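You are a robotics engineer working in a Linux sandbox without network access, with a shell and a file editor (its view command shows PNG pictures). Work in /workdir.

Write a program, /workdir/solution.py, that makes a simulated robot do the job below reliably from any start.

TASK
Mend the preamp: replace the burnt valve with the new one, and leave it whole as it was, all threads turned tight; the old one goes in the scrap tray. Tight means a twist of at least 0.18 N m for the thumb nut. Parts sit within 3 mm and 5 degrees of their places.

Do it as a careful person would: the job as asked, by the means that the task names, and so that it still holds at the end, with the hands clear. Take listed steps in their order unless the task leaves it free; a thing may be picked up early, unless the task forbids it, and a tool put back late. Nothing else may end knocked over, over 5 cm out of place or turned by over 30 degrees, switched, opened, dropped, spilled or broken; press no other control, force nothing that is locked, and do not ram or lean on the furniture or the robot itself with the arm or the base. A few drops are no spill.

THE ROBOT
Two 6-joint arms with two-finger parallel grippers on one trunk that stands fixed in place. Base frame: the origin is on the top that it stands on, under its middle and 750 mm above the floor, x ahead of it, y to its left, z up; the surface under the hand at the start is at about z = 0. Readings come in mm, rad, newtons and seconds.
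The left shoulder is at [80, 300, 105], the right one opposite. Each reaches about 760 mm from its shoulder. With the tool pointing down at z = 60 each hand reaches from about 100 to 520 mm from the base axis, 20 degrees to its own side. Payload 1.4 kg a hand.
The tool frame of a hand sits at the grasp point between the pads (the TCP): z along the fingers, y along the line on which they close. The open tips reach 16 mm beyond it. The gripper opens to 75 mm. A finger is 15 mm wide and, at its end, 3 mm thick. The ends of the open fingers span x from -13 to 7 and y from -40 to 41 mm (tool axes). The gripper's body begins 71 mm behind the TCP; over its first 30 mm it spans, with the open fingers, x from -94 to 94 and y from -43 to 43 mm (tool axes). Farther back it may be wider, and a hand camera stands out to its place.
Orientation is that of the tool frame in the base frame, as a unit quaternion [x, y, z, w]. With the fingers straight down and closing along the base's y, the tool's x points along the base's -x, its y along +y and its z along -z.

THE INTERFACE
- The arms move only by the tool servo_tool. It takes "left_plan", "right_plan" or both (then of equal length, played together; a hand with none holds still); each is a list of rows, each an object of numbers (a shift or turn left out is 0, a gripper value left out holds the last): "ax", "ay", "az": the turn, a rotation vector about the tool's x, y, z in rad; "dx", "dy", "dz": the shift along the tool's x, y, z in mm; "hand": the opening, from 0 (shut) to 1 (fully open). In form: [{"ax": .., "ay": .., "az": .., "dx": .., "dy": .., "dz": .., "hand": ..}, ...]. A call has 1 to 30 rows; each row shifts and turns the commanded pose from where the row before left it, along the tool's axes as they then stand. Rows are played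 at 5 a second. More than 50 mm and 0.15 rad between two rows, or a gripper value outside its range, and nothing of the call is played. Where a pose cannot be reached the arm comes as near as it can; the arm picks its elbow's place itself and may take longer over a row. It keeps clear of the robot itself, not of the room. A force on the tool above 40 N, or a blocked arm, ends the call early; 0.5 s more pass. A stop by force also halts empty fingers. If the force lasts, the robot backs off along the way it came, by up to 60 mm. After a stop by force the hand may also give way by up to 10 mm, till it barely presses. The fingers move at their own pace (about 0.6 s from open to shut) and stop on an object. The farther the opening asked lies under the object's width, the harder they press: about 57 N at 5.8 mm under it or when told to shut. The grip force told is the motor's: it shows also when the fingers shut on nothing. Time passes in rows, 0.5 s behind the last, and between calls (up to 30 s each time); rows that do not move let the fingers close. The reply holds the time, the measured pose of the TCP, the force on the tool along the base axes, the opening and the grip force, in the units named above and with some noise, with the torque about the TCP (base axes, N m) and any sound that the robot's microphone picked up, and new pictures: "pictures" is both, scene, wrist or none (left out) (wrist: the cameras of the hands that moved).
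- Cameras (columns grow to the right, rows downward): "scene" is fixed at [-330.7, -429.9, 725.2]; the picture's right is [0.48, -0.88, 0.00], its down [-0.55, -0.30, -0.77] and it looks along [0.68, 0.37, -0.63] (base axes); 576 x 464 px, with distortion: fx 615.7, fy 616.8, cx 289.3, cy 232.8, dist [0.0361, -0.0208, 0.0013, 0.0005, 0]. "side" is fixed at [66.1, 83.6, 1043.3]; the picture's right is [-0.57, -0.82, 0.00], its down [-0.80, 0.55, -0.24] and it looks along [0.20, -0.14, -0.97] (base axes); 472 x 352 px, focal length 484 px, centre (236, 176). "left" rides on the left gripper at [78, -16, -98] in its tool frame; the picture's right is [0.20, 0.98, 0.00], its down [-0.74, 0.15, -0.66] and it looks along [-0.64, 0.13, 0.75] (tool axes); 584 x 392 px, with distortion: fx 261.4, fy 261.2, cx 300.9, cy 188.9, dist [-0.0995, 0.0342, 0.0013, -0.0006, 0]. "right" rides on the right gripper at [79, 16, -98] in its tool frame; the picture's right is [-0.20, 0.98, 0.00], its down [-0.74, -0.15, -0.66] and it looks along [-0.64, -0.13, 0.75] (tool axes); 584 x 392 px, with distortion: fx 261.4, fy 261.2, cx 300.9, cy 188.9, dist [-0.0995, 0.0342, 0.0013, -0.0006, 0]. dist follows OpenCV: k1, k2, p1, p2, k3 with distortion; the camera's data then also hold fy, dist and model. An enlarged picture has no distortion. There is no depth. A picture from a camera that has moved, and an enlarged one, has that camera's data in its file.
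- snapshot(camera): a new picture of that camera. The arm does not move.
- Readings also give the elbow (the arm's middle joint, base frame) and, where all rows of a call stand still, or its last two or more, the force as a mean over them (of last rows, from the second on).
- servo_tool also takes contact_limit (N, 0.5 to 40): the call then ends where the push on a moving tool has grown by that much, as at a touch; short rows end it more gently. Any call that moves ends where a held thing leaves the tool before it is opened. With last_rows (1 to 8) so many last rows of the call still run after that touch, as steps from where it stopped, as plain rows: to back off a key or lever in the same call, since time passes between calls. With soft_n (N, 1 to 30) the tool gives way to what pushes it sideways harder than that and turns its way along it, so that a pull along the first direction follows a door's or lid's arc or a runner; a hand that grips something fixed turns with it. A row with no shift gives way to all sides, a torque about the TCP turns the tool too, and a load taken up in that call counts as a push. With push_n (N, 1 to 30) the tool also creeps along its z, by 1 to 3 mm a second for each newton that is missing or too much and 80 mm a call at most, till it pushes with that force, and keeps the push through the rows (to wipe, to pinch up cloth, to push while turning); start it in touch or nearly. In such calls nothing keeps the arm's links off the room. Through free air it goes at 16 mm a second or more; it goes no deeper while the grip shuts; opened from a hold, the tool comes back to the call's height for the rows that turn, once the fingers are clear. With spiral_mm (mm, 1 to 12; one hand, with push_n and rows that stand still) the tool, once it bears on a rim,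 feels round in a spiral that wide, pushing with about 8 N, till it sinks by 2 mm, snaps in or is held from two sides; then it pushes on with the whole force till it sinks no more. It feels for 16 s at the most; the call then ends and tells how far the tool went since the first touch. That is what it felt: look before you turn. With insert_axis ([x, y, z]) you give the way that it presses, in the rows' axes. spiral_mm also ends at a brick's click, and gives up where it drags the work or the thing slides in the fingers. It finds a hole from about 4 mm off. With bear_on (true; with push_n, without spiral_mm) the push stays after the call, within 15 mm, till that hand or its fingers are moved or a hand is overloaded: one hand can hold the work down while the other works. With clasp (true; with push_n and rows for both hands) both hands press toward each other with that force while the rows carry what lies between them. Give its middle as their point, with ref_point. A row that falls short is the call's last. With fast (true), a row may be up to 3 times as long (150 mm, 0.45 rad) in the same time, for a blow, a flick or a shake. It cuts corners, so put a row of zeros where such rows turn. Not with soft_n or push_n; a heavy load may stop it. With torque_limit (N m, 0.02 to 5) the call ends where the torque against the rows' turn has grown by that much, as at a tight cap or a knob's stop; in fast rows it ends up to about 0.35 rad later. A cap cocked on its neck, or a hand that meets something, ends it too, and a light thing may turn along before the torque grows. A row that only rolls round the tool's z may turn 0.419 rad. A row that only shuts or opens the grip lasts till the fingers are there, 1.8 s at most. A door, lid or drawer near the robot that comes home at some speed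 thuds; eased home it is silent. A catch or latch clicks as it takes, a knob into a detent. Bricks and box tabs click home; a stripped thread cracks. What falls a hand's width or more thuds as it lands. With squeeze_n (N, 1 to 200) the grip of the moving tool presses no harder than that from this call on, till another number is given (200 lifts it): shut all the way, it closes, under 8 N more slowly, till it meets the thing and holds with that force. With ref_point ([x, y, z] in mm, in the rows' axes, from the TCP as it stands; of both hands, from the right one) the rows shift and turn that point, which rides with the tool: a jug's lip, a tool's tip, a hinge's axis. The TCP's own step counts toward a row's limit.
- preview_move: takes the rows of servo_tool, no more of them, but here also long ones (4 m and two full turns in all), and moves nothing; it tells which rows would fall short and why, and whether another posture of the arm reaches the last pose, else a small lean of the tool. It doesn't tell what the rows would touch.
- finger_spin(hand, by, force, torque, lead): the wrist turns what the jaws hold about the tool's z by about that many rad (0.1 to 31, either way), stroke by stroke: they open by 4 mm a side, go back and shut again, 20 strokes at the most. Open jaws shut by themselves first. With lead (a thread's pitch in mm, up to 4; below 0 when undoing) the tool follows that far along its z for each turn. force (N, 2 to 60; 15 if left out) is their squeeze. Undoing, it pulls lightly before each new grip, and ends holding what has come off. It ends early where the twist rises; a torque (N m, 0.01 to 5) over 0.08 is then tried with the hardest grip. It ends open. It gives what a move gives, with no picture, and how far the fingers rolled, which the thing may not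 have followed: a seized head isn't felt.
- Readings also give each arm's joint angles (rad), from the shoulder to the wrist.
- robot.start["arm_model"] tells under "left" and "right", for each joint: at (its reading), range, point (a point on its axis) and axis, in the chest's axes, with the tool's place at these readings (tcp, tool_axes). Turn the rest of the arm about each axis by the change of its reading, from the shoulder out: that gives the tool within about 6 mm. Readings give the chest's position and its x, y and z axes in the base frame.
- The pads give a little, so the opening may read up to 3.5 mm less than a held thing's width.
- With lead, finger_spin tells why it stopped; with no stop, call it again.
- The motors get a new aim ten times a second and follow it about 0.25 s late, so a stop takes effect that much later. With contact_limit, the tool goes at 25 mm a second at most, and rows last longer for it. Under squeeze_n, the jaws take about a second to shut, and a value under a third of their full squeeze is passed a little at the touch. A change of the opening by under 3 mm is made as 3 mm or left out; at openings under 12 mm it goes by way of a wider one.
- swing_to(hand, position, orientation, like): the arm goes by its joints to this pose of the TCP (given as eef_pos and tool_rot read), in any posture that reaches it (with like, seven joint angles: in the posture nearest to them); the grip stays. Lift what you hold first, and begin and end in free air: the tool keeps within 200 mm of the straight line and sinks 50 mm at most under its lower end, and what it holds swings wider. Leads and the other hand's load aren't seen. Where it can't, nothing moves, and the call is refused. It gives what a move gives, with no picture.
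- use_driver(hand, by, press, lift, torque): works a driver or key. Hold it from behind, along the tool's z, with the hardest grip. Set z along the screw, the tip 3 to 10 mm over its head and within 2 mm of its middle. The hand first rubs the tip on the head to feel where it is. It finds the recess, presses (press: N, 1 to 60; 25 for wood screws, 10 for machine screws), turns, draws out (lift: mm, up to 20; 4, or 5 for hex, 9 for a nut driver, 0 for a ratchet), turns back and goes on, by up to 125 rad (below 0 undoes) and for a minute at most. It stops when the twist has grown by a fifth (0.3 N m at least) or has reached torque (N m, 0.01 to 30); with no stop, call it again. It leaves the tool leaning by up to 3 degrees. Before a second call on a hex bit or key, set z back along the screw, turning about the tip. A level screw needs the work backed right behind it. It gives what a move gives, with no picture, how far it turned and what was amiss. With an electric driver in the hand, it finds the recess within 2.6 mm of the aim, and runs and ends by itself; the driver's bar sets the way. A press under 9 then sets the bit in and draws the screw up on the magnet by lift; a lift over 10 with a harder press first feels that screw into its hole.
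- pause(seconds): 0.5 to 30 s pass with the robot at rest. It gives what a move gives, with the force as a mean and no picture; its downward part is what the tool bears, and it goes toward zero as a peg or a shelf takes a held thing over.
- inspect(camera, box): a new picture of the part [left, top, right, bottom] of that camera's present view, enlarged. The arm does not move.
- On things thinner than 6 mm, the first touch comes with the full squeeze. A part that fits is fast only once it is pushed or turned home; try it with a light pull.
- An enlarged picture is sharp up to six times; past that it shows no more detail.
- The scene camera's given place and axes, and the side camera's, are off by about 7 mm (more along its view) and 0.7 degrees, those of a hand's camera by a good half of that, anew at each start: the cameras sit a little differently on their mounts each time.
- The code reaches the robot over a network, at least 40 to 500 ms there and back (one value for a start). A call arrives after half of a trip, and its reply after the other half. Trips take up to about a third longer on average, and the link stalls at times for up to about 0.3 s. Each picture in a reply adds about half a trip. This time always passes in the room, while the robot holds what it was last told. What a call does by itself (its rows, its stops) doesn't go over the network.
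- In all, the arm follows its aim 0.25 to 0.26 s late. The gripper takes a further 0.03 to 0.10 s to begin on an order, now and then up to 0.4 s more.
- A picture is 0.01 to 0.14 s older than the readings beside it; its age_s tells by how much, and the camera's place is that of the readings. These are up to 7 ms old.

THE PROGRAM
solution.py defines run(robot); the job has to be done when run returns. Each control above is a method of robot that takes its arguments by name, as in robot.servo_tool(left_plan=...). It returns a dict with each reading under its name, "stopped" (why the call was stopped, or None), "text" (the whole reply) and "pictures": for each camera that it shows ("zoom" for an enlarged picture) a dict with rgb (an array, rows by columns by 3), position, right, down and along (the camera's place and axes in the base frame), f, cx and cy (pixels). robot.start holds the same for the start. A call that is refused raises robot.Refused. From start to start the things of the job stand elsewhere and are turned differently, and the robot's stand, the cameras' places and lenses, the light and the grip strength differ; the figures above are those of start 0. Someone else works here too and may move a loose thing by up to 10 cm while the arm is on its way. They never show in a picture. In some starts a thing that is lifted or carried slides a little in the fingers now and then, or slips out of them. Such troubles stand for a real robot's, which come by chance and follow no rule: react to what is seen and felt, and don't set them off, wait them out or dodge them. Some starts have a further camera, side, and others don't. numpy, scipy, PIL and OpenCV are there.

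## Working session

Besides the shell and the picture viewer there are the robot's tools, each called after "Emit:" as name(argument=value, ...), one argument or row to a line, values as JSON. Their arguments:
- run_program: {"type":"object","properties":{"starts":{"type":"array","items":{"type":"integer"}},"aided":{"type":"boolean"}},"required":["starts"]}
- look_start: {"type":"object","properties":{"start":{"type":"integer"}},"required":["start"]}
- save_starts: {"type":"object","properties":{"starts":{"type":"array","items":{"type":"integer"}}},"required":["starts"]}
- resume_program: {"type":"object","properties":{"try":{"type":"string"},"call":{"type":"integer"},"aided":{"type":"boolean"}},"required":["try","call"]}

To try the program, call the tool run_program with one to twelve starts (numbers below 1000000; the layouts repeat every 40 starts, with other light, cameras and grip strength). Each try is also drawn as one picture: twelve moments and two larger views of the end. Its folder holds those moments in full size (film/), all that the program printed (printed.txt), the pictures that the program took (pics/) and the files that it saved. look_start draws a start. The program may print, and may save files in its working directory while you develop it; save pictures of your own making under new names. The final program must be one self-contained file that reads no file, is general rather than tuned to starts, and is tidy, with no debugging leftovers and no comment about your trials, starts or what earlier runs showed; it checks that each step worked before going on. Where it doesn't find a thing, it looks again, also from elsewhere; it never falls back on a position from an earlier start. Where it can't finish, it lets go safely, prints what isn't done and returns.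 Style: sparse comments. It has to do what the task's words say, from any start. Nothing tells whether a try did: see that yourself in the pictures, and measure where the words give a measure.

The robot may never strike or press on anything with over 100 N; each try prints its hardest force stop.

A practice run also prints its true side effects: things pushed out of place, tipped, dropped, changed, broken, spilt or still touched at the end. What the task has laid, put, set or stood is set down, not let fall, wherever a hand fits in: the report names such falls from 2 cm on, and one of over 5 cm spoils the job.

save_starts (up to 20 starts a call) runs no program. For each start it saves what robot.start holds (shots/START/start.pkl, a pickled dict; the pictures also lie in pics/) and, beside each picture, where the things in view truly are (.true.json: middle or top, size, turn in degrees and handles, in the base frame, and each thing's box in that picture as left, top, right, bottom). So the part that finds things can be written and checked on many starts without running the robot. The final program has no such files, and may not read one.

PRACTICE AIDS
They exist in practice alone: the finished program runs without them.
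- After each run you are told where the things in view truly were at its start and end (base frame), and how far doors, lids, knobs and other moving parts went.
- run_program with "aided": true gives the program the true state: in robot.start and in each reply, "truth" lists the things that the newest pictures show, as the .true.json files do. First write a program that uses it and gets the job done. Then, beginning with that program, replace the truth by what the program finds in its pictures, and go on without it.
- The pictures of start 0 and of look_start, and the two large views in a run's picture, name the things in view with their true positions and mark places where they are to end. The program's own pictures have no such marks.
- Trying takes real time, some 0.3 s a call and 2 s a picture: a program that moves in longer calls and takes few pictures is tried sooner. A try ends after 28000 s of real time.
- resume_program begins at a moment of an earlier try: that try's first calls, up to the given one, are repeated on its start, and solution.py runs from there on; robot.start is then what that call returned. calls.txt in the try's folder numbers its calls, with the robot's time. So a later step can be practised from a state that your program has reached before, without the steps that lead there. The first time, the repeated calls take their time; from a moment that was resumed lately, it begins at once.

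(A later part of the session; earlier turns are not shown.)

```bash
cd /workdir && cat src/j1.py | head -420
```

```text
# ---------------------------------------------------------------- the things

def bulk(x, y, r, z0, z1):
    """A cylinder that is in the way but shows no dependable edges."""
    return Cylinder(x, y, r, z0, z1, ANY, False, False, False)


STUDS = np.array([[21.0, 0, 114], [-101.0, 0, 114]])
SOCKETS = np.array([[-14.0, 0, 51.5], [-66.0, 0, 51.5]])
CAGE_AT = np.array([-40.0, 0, 36])
STUD_TIP = 14.0
THREAD = 6.2
PITCH = 1.0
SPIGOT = 13.5
NUT_GRIP = 19.0
TIGHT = 0.32
PREAMP = [Box((-130, -75, 3), (130, 75, 36), LIGHT, 2.7, brim=True),
          Box((62.4, -4.7, 30), (120, 59.9, 87.8), DARK, 6, foot=False),
          Cylinder(91, -42.2, 12, 36, 76.5, ANY, foot=False, sides=False)]
PREAMP += [bulk(x, y, 3, 36, z + STUD_TIP) for x, y, z in STUDS] + [bulk(x, y, 17, 36, 51) for x, y, _ in SOCKETS]
CAGE = [Box((-74.9, -27.8, 0), (74.9, 27.8, 78), DARK, creases=True)]
NUT = [Cylinder(0, 0, 13.0, 5.1, 15.1, BRASS), bulk(0, 0, 7, 0, 5)]
NUT_CLOSE = [Cylinder(0, 0, 12.9, 5.1, 15.1, ANY), Cylinder(0, 0, 7.5, 0, 5.1, ANY, top=False),
             Cylinder(0, 0, 2.7, 0, 15.1, DARK, sides=False)]
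VALVE = [Cylinder(0, 0, 15.7, 0.7, 18.5, DARK, top=False), bulk(0, 0, 13.9, 18.5, 44.5),
         Cylinder(0, 0, 13.96, 44.6, 53, ANY, top=False, sides=False), bulk(0, 0, 9, -SPIGOT, 58)]
VALVE_CLOSE = [Cylinder(0, 0, 15.7, 0.7, 21.3, DARK), Cylinder(0, 0, 13.9, 21.3, 44.6, ANY, top=False, foot=False),
               Cylinder(0, 0, 13.96, 44.6, 45, ANY, top=False, sides=False), Dome(44, 14, ANY)]
HOLDER = [Box((-35, -35, 0), (35, 35, 20), WOOD, 1.7)]
TRAY = [Box((-60, -75, 0), (60, 75, 30), RED, 2.5)]
ROBOT = [bulk(0, 0, 50, 0, 90), bulk(0, 0, 30, 0, 600), bulk(60, 300, 60, 0, 150), bulk(60, -300, 60, 0, 150)]


class Thing:
    """A thing that stands on the table (on is None), sits on another one or is held by an arm."""

    def __init__(self, name, solids, on=None, at=None, width=0.0, turns=(0,)):
        self.name, self.solids, self.on, self.at, self.width, self.turns = name, solids, on, at, width, turns
        self.points = np.vstack([solid.points() for solid in solids])

    @property
    def T(self):
        return self.at if self.on is None else self.on.T @ self.at

    @property
    def placed(self):
        return self.at is not None and (not isinstance(self.on, Thing) or self.on.placed)

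    def put(self, on, T):
        self.on, self.at = on, T if on is None else inv(on.T) @ T


class Small(Thing):
    """A round thing that can come to lie at any of these tilts. The fingers hold it by its waist."""

    def __init__(self, name, solids, on, at, width, waist, squeeze, tilts, details):
        super().__init__(name, solids, on, at, width)
        self.waist, self.squeeze, self.tilts, self.details = Z * waist, squeeze, tilts, details

    def rests(self, step):
        """The ways it lies on a level top, with its waist over the origin."""
        ways = [pose(turn=Z * rad(yaw)) @ pose(turn=Y * rad(tilt)) @ pose(-self.waist)
                for tilt in self.tilts for yaw in range(0, 360, step if tilt % 180 else 360)]
        return [up(T, -apply(T, self.points)[:, 2].min()) for T in ways]


def thumb_nut(on, at):
    return Small('thumb nut', NUT, on, at, 25.4, 10, 200, (0, 59, 90, 180), NUT_CLOSE)


def valve(name, on, at):
    return Small(name, VALVE, on, at, 27.6, 33, 35, (0, 94), VALVE_CLOSE)


def up(T, by):
    return pose(Z * by) @ T


def upright(T):
    return pose(T[:3, 3], Z * yaw_of(T))


def stripe(pic, T):
    """The turn that brings a valve's -y to its white stripe, or None where no stripe shows."""
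    eye = inv(T)[:3, 3]
    a = np.arctan2(eye[1], eye[0]) + rad(np.arange(-82, 83))
    wall = np.array([np.column_stack([16.1 * np.cos(a), 16.1 * np.sin(a), 0 * a + z]) for z in (5, 8, 11, 14)])
    white = np.sqrt(pic.sample(pic.project(apply(T, wall))).min(-1)).min(0)
    band = np.convolve(white, np.ones(11) / 11, 'same')
    flank = np.convolve(white, np.ones(3) / 3, 'same')
    k = np.arange(12, len(a) - 12)
    score = band[k] - np.maximum(flank[k - 11], flank[k + 11])
    best = k[score.argmax()]
    near = slice(best - 10, best + 11)
    weight = np.clip(white[near] - band[best] + 0.6 * score.max(), 1e-6, 0.4 * abs(score.max()) + 1e-6)
    log('stripe', '%.1f' % score.max(), 'off axis', best - 82, '%.1f' % np.degrees(wrap(weight @ a[near] / weight.sum() + np.pi / 2)))  #D
    return pose(turn=Z * (weight @ a[near] / weight.sum() + np.pi / 2)) if score.max() > 2 else None


# ---------------------------------------------------------------- the job

class Job:
    def __init__(self, robot):
        readings = dict(robot.start)
        self.right, self.left = Arm(robot, 'right', readings), Arm(robot, 'left', readings)
        self.preamp = Thing('preamp', PREAMP, turns=range(-45, 46, 5))
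        self.holder = Thing('valve holder', HOLDER, turns=range(-39, 45, 13))
        self.tray = Thing('scrap tray', TRAY, turns=range(-91, 90, 7))
        self.cage = Thing('cage', CAGE, self.preamp, pose(CAGE_AT), 55, range(-84, 85, 7))
        self.nuts = [Thing('thumb nut', NUT, self.preamp, pose(p), 25.4) for p in STUDS]
        self.valves = [Thing('valve', VALVE, self.preamp, pose(p), 27.6) for p in SOCKETS]
        self.new = Thing('new valve', VALVE, self.holder, pose(Z * 20), 27.6)
        self.things = [self.preamp, self.holder, self.tray, self.cage, self.new] + self.nuts + self.valves
        self.burnt = None

    # ------------------------------------------------------------ seeing

    def others(self, *skip, frame=np.eye(4)):
        return [Placed(solid, inv(frame) @ t.T) for t in self.things if t.placed and t not in skip
                for solid in t.solids]

    def outline(self, thing, without=()):
        """The outline of a thing with what sits on it, less what other things hide."""
        riders = [t for t in self.things if t.on is thing and t not in without]
        solids = thing.solids + [Placed(solid, t.at) for t in riders for solid in t.solids]
        return shape(solids, self.others(thing, *riders, *self.load(self.right), *self.load(self.left), frame=thing.T))

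    def accept(self, arm, thing, found):
        if found.share < (0.62 if found.count > 100 else 0.74) or found.count < 25:
            return False
        if thing in (self.preamp, self.holder, self.tray) and found.count > 60:
            arm.calibrate(thing.name, found.T)
        thing.put(None, upright(arm.camera @ found.T) if thing.solids is NUT else arm.level(found.T))
        return True

    def scan(self, arm, pic, outline, near, turns, span, taken=()):
        """The best fit of an outline among the poses round that one."""
        turns = [pose(turn=Z * (yaw_of(near) + rad(a))) for a in turns]
        fits = [fit(pic, outline, inv(arm.camera) @ T, 12, 4, reaches=(14, 10, 8, 6, 4, 3, 2, 2))
                for T in search(pic, arm.camera, outline, near[:3, 3] * (1, 1, 0), span, turns)]
        log('scan', ['%.2f/%d' % (f.share, f.count) for f in fits])  #D
        for f in fits:
            f.share *= all(norm((arm.camera @ f.T)[:3, 3] - p) > 20 for p in taken)
        return max(fits, key=lambda f: f.count * f.share)

    def see(self, arm, thing, reach=12, without=()):
        """Measure a thing near where it is believed to stand; returns the picture if it is there."""
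        pic = arm.masked(arm.picture(), self.load(arm))
        T0, outline = inv(arm.camera) @ thing.T, self.outline(thing, without)
        if thing.solids is NUT:
            found = match(pic, outline, T0, (15, 15, 3), (1, 1, 0.1), reach)
        else:
            found = match(pic, outline, T0, 10, 4, reach, inv(T0)[:3, 3])
        good = self.accept(arm, thing, found)
        if not good:
            log('poor', '%.2f' % found.share, found.count)  #D
            found = self.scan(arm, pic, outline, thing.T, [a for a in thing.turns if abs(a) < 8], 0)
            good = found.count > 45 and self.accept(arm, thing, found)
        note(pic, thing.name, found.T, outline)  #D
        log('see', thing.name, arm.side, pic.index, '%.2f' % found.share, found.count, thing.T[:3, 3], '%.2f' % np.degrees(yaw_of(thing.T)), 'tool in it', (inv(thing.T) @ arm.tool)[:3, 3], 'off', np.degrees(arm.offset))  #D
        return pic if good else None

    def look(self, arm, thing, reach=12, without=()):
        pic = self.see(arm, thing, reach, without)
        if not pic:
            raise Missing(thing)
        return pic

    def seek(self, arm, thing):
        """Search the present view for a thing that stands on the table, round where it was."""
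        pic = arm.masked(arm.picture(), self.load(arm))
        outline = shape(thing.solids + [Placed(solid, t.at) for t in self.things if t.on is thing for solid in t.solids])
        taken = [t.T[:3, 3] for t in self.things if t is not thing and t.solids is thing.solids and t.placed]
        found = self.scan(arm, pic, outline, thing.T, thing.turns, 90, taken)
        good = self.accept(arm, thing, found)
        note(pic, thing.name, found.T, outline)  #D
        log('seek', thing.name, arm.side, pic.index, good and thing.T[:3, 3], good and np.degrees(yaw_of(thing.T)), 'off', np.degrees(arm.offset))  #D
        return good

    def vantage(self, arm, cloud):
        """A pose of the hand, high over everything, from which its camera has a good view of these points."""
        blind, body = arm.masked(arm.lens, self.load(arm)), self.body(arm, arm.width)
        height = max(165, 140 + body[:, 2].max())
        views = [hand_pose((x, y, height), arm.bearing((x, y, 0)) + rad(yaw), rad(lean))
                 for x in range(110, 321, 35) for y in np.arange(-420, 100, 40) * arm.mirror[1]
                 for yaw in range(-60, 61, 20) for lean in (5, 20)]
        merits = []
        for view in views:
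            camera = view @ arm.mount
            P = apply(inv(camera), cloud)
            steep = np.minimum(unit(camera[:3, 3] - cloud)[:, 2], 0.75)
            shown = blind.shows(blind.project(P), 15) & (P[:, 2] > 50)
            merits.append((shown * steep).mean() - norm((view - arm.tool)[:3, 3]) / 1200
                          - norm(turn_of(inv(view) @ arm.tool)) / 25)
        for k in np.argsort(merits)[::-1]:
            if clearance(apply(views[k], body), ROBOT) > 30 and arm.shortfall(views[k]) < 2:
                log('vantage', views[k][:3, 3], np.degrees(yaw_of(views[k] @ pose(turn=Y * np.pi))), merits[k])  #D
                return views[k]
        raise Trouble('there is no place to look from')

    def hunt(self, arm, thing):
        """Look for a thing from above, from one place after another."""
        self.make_way(arm)
        for shift in ((0, 0), (-80, 0), (0, 80), (80, 0), (0, -80)):
            self.travel(arm, self.vantage(arm, apply(thing.T, thing.points) + (*shift, 0)))
            if self.seek(arm, thing):
                return
        raise Trouble(f'the {thing.name} cannot be found')

    def measure(self, arm, pic, thing, mm, deg):
        """Measure how a thing sits on the one below it, which this picture has just placed."""
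        found = match(pic, self.outline(thing), inv(arm.camera) @ thing.T, mm, deg)
        if found.share > 0.55:
            thing.put(thing.on, arm.camera @ found.T)
        note(pic, thing.name, found.T, self.outline(thing))  #D
        log('measure', thing.name, pic.index, '%.2f' % found.share, found.count, thing.at[:3, 3], np.degrees(turn_of(thing.at)))  #D
        return found.share > 0.55

    def close_up(self, arm, P):
        return arm.masked(arm.picture(arm.box(apply(inv(arm.camera), P), 2)))

    def in_hand(self, arm, thing):
        """Measure how a held thing sits between the fingers."""
        middle = apply(thing.T, thing.points.mean(0))
        pic = arm.masked(arm.picture()) if thing is self.cage else self.close_up(arm, middle)
        outline = shape([Placed(solid, thing.at) for solid in thing.solids])
        for reach, slide, tilt in ((10, 1.5, 2), (40, 6, 10)):
            found = match(pic, outline, inv(arm.mount), (slide, 1, slide), (1.5, tilt, 1.5), reach)
            if found.share > 0.75:
                break
        if found.share > 0.5:
            thing.at = arm.mount @ found.T @ thing.at
        note(pic, thing.name, found.T, outline)  #D
        log('in hand', thing.name, pic.index, reach, '%.2f' % found.share, found.count, inv(thing.at)[:3, 3], 'axis', np.degrees(thing.at[:2, 2]))  #D

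    # ------------------------------------------------------------ moving

    def load(self, arm):
        return [t for t in self.things if t.on is arm]

    def body(self, arm, opening):
        return np.vstack([arm.points(opening)] + [apply(t.at, t.points) for t in self.load(arm)])

    def travel(self, arm, goal, opening=None):
        """Go to a pose, as low over the things between as is safe."""
        start, obstacles = arm.tool, self.others(*self.load(arm)) + ROBOT
        points = self.body(arm, max(arm.width, opening or 0))
        if clearance(apply(goal, points), obstacles) < -2:
            raise Trouble(f'there is no room for the {arm.side} hand')
        middle = arm.forward((arm.q + arm.solve(goal, arm.zero)) / 2 + arm.offset)
        middle[:3, 3] = (start[:3, 3] + goal[:3, 3]) / 2
        ways = []
        for height in np.arange(min(start[2, 3], goal[2, 3], 214), 215, 10):
            way = [up(T, max(0, height - T[2, 3])) for T in (start, middle, goal)]
            swept = np.array([apply(arm.forward(q + arm.offset), points) for q in arm.route(way, 12, since=way[0])])
            ways.append((clearance(swept, obstacles).min(), way))
            if ways[-1][0] > 14:
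                break
        gap, way = max(ways, key=lambda w: w[0])
        log('travel', arm.side, goal[:3, 3], 'height %.0f gap %.0f' % (way[1][2, 3], gap))  #D
        arm.move(*way, goal, opening=opening)

    def withdraw(self, arm):
        home = hand_pose(np.array([270, -345, 160]) * arm.mirror, rad(-12) * arm.mirror[1])
        if norm((home - arm.tool)[:3, 3]) > 20:
            self.travel(arm, home)

    def make_way(self, arm):
        self.withdraw(self.left if arm is self.right else self.right)

    def choose(self, arm, thing, grasps, opening, places):
        """The grasp, in the thing's frame, that the arm reaches best at all these places, with room for the hand."""
        obstacles, points = self.others(thing) + ROBOT, arm.points(opening)
        costs = [0.1 * k + sum(arm.shortfall(T @ grasp) + max(0, 9 - clearance(apply(T @ grasp, points), obstacles))
                               for T in places) for k, grasp in enumerate(grasps)]
        log('choose', np.array(costs).round(1))  #D
        return grasps[int(np.argmin(costs))]

    def take(self, arm, thing, grasp, opening, squeeze):
        """Come down on a thing from above and shut the fingers on it."""
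        base = thing.on or thing
        above = lambda: up(thing.T @ grasp, thing.top - grasp[2, 3] + TIP + 22)
        self.travel(arm, above(), opening)
        self.look(arm, base, 24)
        arm.move(above())
        arm.move(thing.T @ grasp, step=8)
        self.see(arm, base)
        arm.settle(thing.T @ grasp, 1.2)
        seen = thing.T
        arm.grip(0, squeeze)
        if abs(arm.width - thing.width) > 4:
            arm.grip(opening)
            arm.move(above(), step=10)
            raise Trouble(f'the {thing.name} does not come between the fingers')
        arm.holds = thing.width
        thing.put(arm, seen)
        self.in_hand(arm, thing)

    def release(self, arm, thing, on, opening):
        """Ease the push, open the fingers and go up clear of the thing."""
        hand = arm.tool
        arm.move(hand, free=False)
        thing.put(on, upright(thing.T))
        arm.grip(opening)
        arm.move(up(hand, thing.top + TIP + 14 - (inv(thing.T) @ hand)[2, 3]), step=8)

    def spot(self, arm, thing, near, opening):
        """A free place on the table for the held thing, with room for the open hand."""
        obstacles, points = self.others(thing) + ROBOT, self.body(arm, opening)[::2]
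        held = inv(upright(thing.T)) @ arm.tool
        places = []
        for x in range(90, 300, 15):
            for y in range(-210, 120, 15):
                roll = arm.bearing((x, y, 0)) - yaw_of(held @ pose(turn=Y * np.pi))
                places += [(pose((x, y, 0), Z * (roll + rad(a))), abs(a)) for a in (-60, -30, 0, 30, 60)]
        gaps = clearance(np.array([apply(T @ held, points) for T, _ in places]), obstacles)
        costs = [norm(T[:2, 3] - near) + 0.3 * a - 8 * min(gap, 32) for (T, a), gap in zip(places, gaps)]
        for k in np.argsort(costs):
            if gaps[k] > 8 and max(arm.shortfall(up(places[k][0] @ held, z)) for z in (-15, 45)) < 0.5:
                log('spot', thing.name, places[k][0][:2, 3], np.degrees(yaw_of(places[k][0])), 'gap', gaps[k])  #D
                return places[k][0]
        raise Trouble(f'there is no free place for the {thing.name}')

    def park(self, arm, thing, near, opening):
        """Set the held thing down on the table."""
        place = self.spot(arm, thing, near, opening)
        self.travel(arm, up(place @ inv(thing.at), 24))
        self.in_hand(arm, thing)
        hand = place @ inv(thing.at)
        arm.move(up(hand, 8), step=6)
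        for depth in (7, 15):
            arm.move(up(hand, -depth), step=2.5, free=False)
            if arm.tool[2, 3] > hand[2, 3] - depth + 3.5:
                break
        self.release(arm, thing, None, opening)
        self.see(arm, thing)

    def align(self, arm, thing, at):
        """Hold a thing at this pose in the preamp's frame, as the camera sees the two."""
        for _ in range(4):
            self.look(arm, self.preamp)
            self.in_hand(arm, thing)
            goal = self.preamp.T @ at
            off = inv(goal) @ thing.T
            log('align', off[:3, 3], np.degrees(turn_of(off)))  #D
            if norm(off[:2, 3]) < 0.7 and abs(off[2, 3]) < 2 and norm(turn_of(off)) < rad(1.2):
                break
            arm.move(goal @ inv(thing.at), step=4, point=thing.at[:3, 3])
            arm.settle(goal @ inv(thing.at), 0.6, 3, thing.at[:3, 3])

    def feel_in(self, arm, thing, at, twist):
        """Lower a thing to where it first meets its seat and feel round until it sinks in."""
        T, drift = self.preamp.T @ at, np.zeros(3)
        for r in (0, 2, 3.5, 5):
            ring = [(r * np.cos(a), r * np.sin(a), np.sin(2 * a)) for a in np.arange(0, 2 * np.pi, 2 / r)] if r else []
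            arm.move(*[T @ pose(np.array([x, y, -6.5]) - drift, Z * twist * s) @ inv(thing.at)
                       for x, y, s in ring + [(0, 0, 0)]], step=2, free=False, point=thing.at[:3, 3])
            off = (inv(T) @ thing.T)[:3, 3]
            log('feel', r, off)  #D
            if off[2] < -4:
                return True
            drift += np.clip(off, -4, 4) * (0.7, 0.7, 0)
        return False

    def insert(self, arm, thing, at, twist):
        """Bring a thing just over this pose in the preamp's frame, where it meets its seat, and get it started."""
        for _ in range(4):
            arm.move(self.preamp.T @ up(at, 5) @ inv(thing.at), step=4, point=thing.at[:3, 3])
            self.align(arm, thing, up(at, 5))
            if self.feel_in(arm, thing, at, twist):
                return
        raise Trouble(f'the {thing.name} does not go in')

    # ------------------------------------------------------------ the nuts

    def roll_range(self, k):
        """The widest arc of bearings, up to 200 degrees, over which the hand can stand upright on a stud."""
        p = apply(self.preamp.T, STUDS[k] + Z * (NUT_GRIP + 7))
        yaws = self.right.bearing(p) + rad(np.arange(-110, 111, 10))
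        short = np.array([self.right.shortfall(hand_pose(p, yaw)) for yaw in yaws])
        for allowed in (0.7, 1.5, 2.5, 4, np.inf):
            runs = [(j - i, i, j) for i in range(len(yaws)) for j in range(i, min(i + 21, len(yaws)))
                    if short[i:j + 1].max() < allowed]
            if runs and max(runs)[0] >= 10 - allowed:
                break
        _, i, j = max(runs)
        log('range', np.degrees(yaws[[i, j]]), allowed)  #D
        return yaws[i], yaws[j]

    def on_stud(self, k, z, yaw):
        """The hand's pose on a nut that stands z above its seat."""
        return hand_pose(apply(self.preamp.T, STUDS[k] + Z * (z + NUT_GRIP)), yaw)

    def arc(self, k, z, a, b):
        return [self.on_stud(k, z, yaw) for yaw in np.linspace(a, b, int(abs(b - a) / 0.3) + 2)[1:]]

    def nut_height(self, k):
        arm, nut = self.right, self.nuts[k]
        pic = self.see(arm, self.preamp, without=[nut])
        if pic:
            self.measure(arm, pic, nut, (0.5, 0.5, 4), (1, 1, 0.1))
        nut.at = pose(STUDS[k] + Z * (nut.at[2, 3] - STUDS[k][2]))
        return nut.at[2, 3] - STUDS[k][2]

    def straddle(self, k, yaw):
        """Put the open fingers round a nut on its stud; returns the nut's height."""
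        arm = self.right
        self.travel(arm, self.on_stud(k, 30, yaw), 44)
        self.look(arm, self.preamp, 24)
        z = max(0, self.nut_height(k))
        arm.move(self.on_stud(k, 30, yaw), self.on_stud(k, z, yaw), step=6)
        return z

    def unscrew(self, k):
        arm, nut = self.right, self.nuts[k]
        first, last = self.roll_range(k)
        gain = PITCH * (last - first) / (2 * np.pi)
        z = self.straddle(k, first)
```

```bash
cd /workdir && sed -n '420,760p' src/j1.py
```

```text
        z = self.straddle(k, first)
        for stroke in range(int(2 * THREAD / gain)):
            if stroke % 4 == 0:
                z = np.clip(self.nut_height(k), max(0, z - 1), z + 1)
                arm.move(self.on_stud(k, z, first))
            start = arm.tool[2, 3] + gain
            z += gain
            nut.at = pose(STUDS[k] + Z * z)
            arm.move(*self.arc(k, z, first, last), self.on_stud(k, z + 6, last), turn=0.4, opening=0,
                     fast=stroke > 0, free=False)
            log('stroke', stroke, '%.1f' % z, 'rise %.1f' % (arm.tool[2, 3] - start), (inv(self.preamp.T) @ arm.tool)[:3, 3])  #D
            if arm.tool[2, 3] - start > 3.2:
                arm.move(self.on_stud(k, z + 11, last), step=3, free=False)
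                if arm.tool[2, 3] - start > 7:
                    break
            arm.move(self.on_stud(k, z, last), free=False)
            arm.move(*self.arc(k, z, last, first), turn=0.4, opening=44, fast=True)
        else:
            raise Trouble('a nut does not come off')
        nut.on, nut.at, arm.holds = arm, inv(hand_pose(Z * NUT_GRIP, 0)), nut.width
        arm.move(self.on_stud(k, STUD_TIP + 14, last), step=5)
        self.in_hand(arm, nut)

    def remove_nut(self, k):
        nut = self.nuts[k]
        if nut.on is self.preamp:
            self.unscrew(k)
        if nut.on is self.right:
            self.park(self.right, nut, (130, -110), 44)

    def take_nut(self, nut):
        arm = self.right
        grasps = [inv(nut.T) @ hand_pose(nut.T[:3, 3] + Z * NUT_GRIP, arm.bearing(nut.T[:3, 3]) + rad(a))
                  for a in (0, 30, -30, 60, -60, 90, -90)]
        self.take(arm, nut, self.choose(arm, nut, grasps, 44, [nut.T]), 44, 200)
        arm.move(up(arm.tool, 20), step=6)

    def start_nut(self, k):
        """Put the held nut on its stud, turn it a stroke and try it with a light pull."""
        arm, nut = self.right, self.nuts[k]
        first, last = self.roll_range(k)
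        nut.at = nut.at @ pose(turn=Z * yaw_of(inv(nut.at) @ pose(turn=Y * np.pi)))
        at = lambda z, yaw: pose(STUDS[k] + Z * z, Z * (yaw - yaw_of(self.preamp.T)))
        hand = lambda z, yaw: self.preamp.T @ at(z, yaw) @ inv(nut.at)
        self.travel(arm, hand(STUD_TIP + 18, last))
        self.look(arm, self.preamp, 24)
        self.in_hand(arm, nut)
        arm.move(hand(STUD_TIP + 18, last), point=nut.at[:3, 3])
        self.insert(arm, nut, at(STUD_TIP, last), rad(6))
        arm.move(hand(THREAD - 3, last), step=2, free=False)
        arm.move(*[hand(THREAD - 3, yaw) for yaw in np.linspace(last, first, 14)], turn=0.15, free=False)
        low = arm.tool[2, 3]
        log('nut at', (inv(self.preamp.T) @ nut.T)[:3, 3])  #D
        arm.move(hand((inv(self.preamp.T) @ nut.T)[2, 3] - STUDS[k][2] + 8, first), step=2, free=False)
        log('pull', arm.tool[2, 3] - low)  #D
        if arm.tool[2, 3] - low > 5:
            raise Trouble('a nut does not take the thread')
        arm.move(hand(THREAD, first), step=3, free=False)
        nut.on, nut.at = self.preamp, pose(STUDS[k] + Z * (THREAD - 0.5))
        arm.grip(44)

    def tighten(self, k, z, yaw):
        """Turn a nut on in small steps; returns whether it bears the twist of a tight one."""
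        arm = self.right
        arm.grip(0)
        twists = [0]
        for turn in range(2, 46, 3):
            arm.move(self.on_stud(k, z, yaw - rad(turn)), free=False)
            twists.append(arm.read('ft_torque')[2])
            if min(twists[-2:]) > TIGHT or abs(arm.width - self.nuts[k].width) > 3:
                break
        log('tighten', np.array(twists))  #D
        arm.move(arm.tool, free=False)
        arm.grip(44)
        return min(twists[-2:]) > TIGHT

    def run_down(self, k):
        arm, nut = self.right, self.nuts[k]
        first, last = self.roll_range(k)
        gain = PITCH * (last - first) / (2 * np.pi)
        z = nut.at[2, 3] - STUDS[k][2]
        if norm((self.on_stud(k, z, first) - arm.tool)[:3, 3]) > 6:
            z = self.straddle(k, last)
        yaw, stiff = yaw_of(arm.tool @ pose(turn=Y * np.pi)), False
        for _ in range(int(3 * THREAD / gain)):
            middle = (first + last) / 2
            arm.move(*self.arc(k, z, middle + wrap(yaw - middle), last), turn=0.4, opening=44, fast=True)
            z = max(0, np.clip(self.nut_height(k), z - 1, z + 1))
            arm.move(self.on_stud(k, z, last))
            if stiff and self.tighten(k, z, last):
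                break
            if not stiff:
                nut.at = pose(STUDS[k] + Z * max(0, z - gain))
                reply = arm.move(*self.arc(k, z - gain, last, first), turn=0.4 if z > 1.5 else 0.14, opening=0,
                                 fast=z > 1.5, torque_limit=0.2, free=False)
                arm.move(arm.tool, free=False)
                z = max(0, z - gain)
                log('stroke', '%.1f' % z, (inv(self.preamp.T) @ arm.tool)[:3, 3], reply['cut'])  #D
            stiff = not stiff and (reply['cut'] or arm.read('ft_torque')[2] > 0.2)
            yaw = yaw_of(arm.tool @ pose(turn=Y * np.pi))
        else:
            raise Trouble('a nut does not get tight')
        arm.move(up(arm.tool, 32), step=8)
        if self.nut_height(k) > 2:
            raise Trouble('a nut is tight but not down on the cage')

    def refit_nut(self, k):
        nut = self.nuts[k]
        if nut.on is None:
            self.take_nut(nut)
        if nut.on is self.right:
            self.start_nut(k)
        self.run_down(k)

    # ------------------------------------------------------------ the cage

    def take_cage(self):
        arm, cage, seat = self.right, self.cage, self.preamp.T @ pose(CAGE_AT)
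        grasps = [hand_pose((0, 0, 46), yaw, rad(lean)) for lean in (6, 9, 12, 15, 18) for yaw in (np.pi, 0)]
        self.take(arm, cage, self.choose(arm, cage, grasps, OPEN, [cage.T, seat, up(seat, 100)]), OPEN, 40)

    def over_preamp(self, z):
        return self.preamp.T @ pose(CAGE_AT + Z * z) @ inv(self.cage.at)

    def remove_cage(self):
        arm, cage = self.right, self.cage
        if cage.on is self.preamp:
            self.take_cage()
            arm.move(up(arm.tool, 18), step=3, free=False)
            self.in_hand(arm, cage)
            self.see(arm, self.preamp)
            arm.move(self.over_preamp(102), step=8, point=cage.at[:3, 3])
            self.in_hand(arm, cage)
        if cage.on is arm:
            self.park(arm, cage, (170, 40), OPEN)

    def lower_cage(self):
        arm, cage = self.right, self.cage
        self.hunt(arm, self.preamp)
        self.travel(arm, self.over_preamp(106))
        self.in_hand(arm, cage)
        arm.settle(self.over_preamp(102), 2, point=cage.at[:3, 3])
        for z in (80, 58):
            arm.move(self.over_preamp(z), step=4, free=False, point=cage.at[:3, 3])
            if (inv(self.over_preamp(z)) @ arm.tool)[2, 3] < -6:
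                raise Trouble('the cage does not go down over the valves')
        self.see(arm, self.preamp)
        self.in_hand(arm, cage)
        self.insert(arm, cage, pose(CAGE_AT + Z * 15.5), rad(1.5))

    def seat_cage(self, vigour):
        """The studs have shoulders: work the cage to and fro until its holes are down over them."""
        arm, cage = self.right, self.cage
        arm.move(self.over_preamp(0), step=2.5, free=False)
        self.see(arm, self.preamp)
        for r in vigour * np.array([2.0, 4.0]):
            ring = [pose((r * np.cos(a), r * np.sin(a), -2), Z * rad(0.6) * r * np.sin(3 * a)) for a in np.arange(18) * 0.35]
            arm.move(*[self.preamp.T @ pose(CAGE_AT) @ T @ inv(cage.at) for T in ring], self.over_preamp(-2), free=False)
            log('cage at', (inv(self.preamp.T) @ cage.T)[:3, 3])  #D
        self.release(arm, cage, self.preamp, OPEN)
        self.measure(arm, self.look(arm, self.preamp, without=[cage]), cage, 3, 3)
        ends = apply(cage.at, (STUDS - CAGE_AT) * X)[:, 2] - CAGE_AT[2]
        log('cage ends', ends)  #D
        return ends.max() < 1.5

    def refit_cage(self):
        arm, cage = self.right, self.cage
        self.make_way(arm)
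        if cage.on is None:
            self.take_cage()
            arm.move(up(arm.tool, 20), step=6)
        if cage.on is arm:
            self.lower_cage()
        for vigour in (1, 1.5, 0.7, 2):
            if cage.on is not arm:
                self.take_cage()
            if self.seat_cage(vigour):
                cage.at = pose(np.r_[cage.at[:2, 3], CAGE_AT[2]], Z * yaw_of(cage.at))
                return
        raise Trouble('the cage does not sit down on the chassis')

    # ------------------------------------------------------------ the valves

    def find_burnt(self):
        """A burnt valve's cap has turned white all over; a good one's is a dark mirror."""
        arm = self.right
        disc = np.array([(x, y, 53) for x in range(-6, 7, 2) for y in range(-6, 7, 2)])
        for p, yaw, lean in (((-40, -40, 150), 90, 0), ((-30, -75, 120), 100, 25)):
            self.travel(arm, self.preamp.T @ hand_pose(p, rad(yaw), rad(lean)), OPEN)
            self.look(arm, self.preamp, 24)
            pic = self.close_up(arm, apply(self.preamp.T, SOCKETS.mean(0) + Z * 40))
            caps = [np.percentile(pic.sample(pic.project(apply(inv(arm.camera) @ valve.T, disc))).mean(-1), 25)
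                    for valve in self.valves]
            log('caps', caps)  #D
            if max(caps) > 1.6 * min(caps):
                self.burnt = int(np.argmax(caps))
                return
        raise Trouble('neither valve looks burnt')

    def pull(self, old):
        arm = self.right
        grasps = [hand_pose((0, 0, 44), rad(yaw), rad(lean)) for lean in (15, 25) for yaw in (180, 165, 150, 135, 90)]
        self.take(arm, old, self.choose(arm, old, grasps, 44, [old.T, up(old.T, 60)]), 44, 35)
        hand = arm.tool
        for pull in range(6, 43, 6):
            arm.move(up(hand, pull), step=2, free=False)
            if arm.tool[2, 3] - hand[2, 3] > SPIGOT:
                break
        arm.move(up(hand, 50), step=5)
        self.in_hand(arm, old)

    def lay_in_tray(self, old):
        """Stand the valve's foot on the tray's floor, aslant, and let it swing down between the pads."""
        arm, tray = self.right, self.tray
        def floor():
            bearing = arm.bearing(tray.T[:3, 3])
            return pose(tray.T[:3, 3] + 4 * Z, Z * (bearing + wrap(yaw_of(tray.T) - bearing, np.pi / 2)))
        self.travel(arm, floor() @ hand_pose((0, 0, 110), 0, rad(-10)))
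        self.look(arm, tray, 30)
        self.in_hand(arm, old)
        foot = apply(old.at, -SPIGOT * Z)
        slant, length = rad(35), norm(foot)
        lean = np.arctan2(foot[0], foot[2]) - slant
        way = [floor() @ hand_pose((length * np.sin(a) - 36, 0, length * np.cos(a) + 2 + 13 * s), 0, lean * (1 - s))
               for s, a in zip(np.linspace(0, 1, 8), np.linspace(slant, np.pi / 2, 8))]
        arm.move(up(way[0], 50), up(way[0], 15), step=10)
        arm.grip(0, 10)
        arm.move(up(way[0], -2), step=2.5, free=False)
        arm.move(*way, step=4, free=False)
        hand = arm.tool
        old.on = old.at = None
        arm.grip(50)
        arm.move(up(hand, 80), step=10)
        arm.picture()  #D

    def scrap_old(self):
        if self.burnt is None:
            self.find_burnt()
        old = self.valves[self.burnt]
        if old.on is self.preamp:
            self.pull(old)
        if old.on is self.right:
            self.lay_in_tray(old)

    def take_new(self):
        arm, new, holder = self.left, self.new, self.holder
        for yaw in (0, -50, 50):
            self.travel(arm, pose(holder.T[:3, 3], Z * rad(yaw)) @ hand_pose((-50, 0, 120), 0, rad(15)), OPEN)
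            self.look(arm, holder, 30)
            pic = self.close_up(arm, apply(new.T, 20 * Z))
            self.measure(arm, pic, new, (1.5, 1.5, 0.5), (1, 1, 0.1))
            spin = stripe(pic, inv(arm.camera) @ new.T)
            if spin is not None:
                break
        else:
            raise Trouble("the new valve's stripe is not to be seen")
        new.at = new.at @ spin
        seat = self.preamp.T @ pose(SOCKETS[self.burnt])
        grasps = [hand_pose((0, 0, 45), rad(yaw), rad(lean)) for lean in (30, 35, 25, 40) for yaw in (35, 45, 25, 15, 60)]
        self.take(arm, new, self.choose(arm, new, grasps, 40, [new.T, seat, up(seat, 50)]), 48, 35)
        arm.move(up(arm.tool, SPIGOT + 20), step=3)

    def plug_in(self):
        arm, new, seat = self.left, self.new, SOCKETS[self.burnt]
        self.make_way(arm)
        if new.on is not arm:
            self.take_new()
        self.in_hand(arm, new)
        at = lambda z: self.preamp.T @ pose(seat + Z * z) @ inv(new.at)
        self.hunt(arm, self.preamp)
        self.travel(arm, at(40))
        self.look(arm, self.preamp, 20)
        self.in_hand(arm, new)
        arm.move(at(40), point=new.at[:3, 3])
        self.insert(arm, new, pose(seat + Z * (SPIGOT - 1)), rad(4))
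        arm.move(at(0), step=2, free=False)
        for force in (25, 29, 33, 36):
            self.see(arm, self.preamp)
            reply = arm.press(at(0), force)
            if 'snap' in reply['text'] or 'click' in reply['text']:
                break
        self.see(arm, self.preamp)  #D
        self.in_hand(arm, new)  #D
        log('push', force, (inv(self.preamp.T) @ new.T)[:3, 3], np.degrees(turn_of(inv(self.preamp.T) @ new.T)))  #D
        self.release(arm, new, self.preamp, 40)
        self.look(arm, self.preamp, without=[new])
        self.measure(arm, self.close_up(arm, apply(new.T, 20 * Z)), new, (0.5, 0.5, 5), (2, 2, 0.1))
        new.at = pose(seat)

    # ------------------------------------------------------------ the whole

    def survey(self):
        right, left = self.right, self.left
        for arm in (right, left):
            arm.find_camera()
            arm.move(up(arm.tool, 160 - arm.tool[2, 3]), hand_pose(np.array([260, -300, 165]) * arm.mirror, 0))
        left.move(hand_pose((215, 205, 160), rad(-10)))
        right.move(hand_pose((200, -200, 168), rad(20)))
        for arm, thing, p in ((right, self.preamp, (270, -160, 0)), (right, self.tray, (290, -380, 0)),
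                              (left, self.holder, (290, 190, 0))):
            thing.at = pose(p, Z * rad(-90))
            if not self.seek(arm, thing):
                self.hunt(arm, thing)
        self.travel(left, pose(self.holder.T[:3, 3]) @ hand_pose((-30, 80, 150), rad(-45), rad(15)))
        self.see(left, self.holder, 30)
        self.withdraw(left)

    def back_off(self, arm):
        """Go straight up, clear of everything."""
        arm.move(arm.tool, free=False)
        if not arm.holds:
            arm.grip(max(44, min(OPEN, arm.width + 18)))
        lowest = apply(arm.tool, self.body(arm, arm.width))[:, 2].min()
        arm.move(up(arm.tool, np.clip(140 - lowest, 1, 110)), step=8)

    def recover(self, arm, thing):
        """Find a thing that has slipped out of the fingers."""
        log('SLIP', thing.name, thing.T[:3, 3])  #D
        thing.put(None, upright(up(thing.T, -thing.T[2, 3])))
        self.back_off(arm)
        tru(arm, camera=arm.side)  #D
        self.hunt(arm, thing)

    def attempt(self, arm, step, *details):
        """Do a step; after a trouble, get clear, look again and go on from where things stand."""
        for tries in range(4, -1, -1):
            try:
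                return step(*details)
            except Trouble as trouble:
                log('TROUBLE', repr(trouble))  #D
                if not tries:
                    raise
                if isinstance(trouble, Slipped):
                    self.recover(arm, self.load(arm)[0])
                    continue
                self.back_off(arm)
                if isinstance(trouble, Missing):
                    self.hunt(arm, trouble.thing)
```

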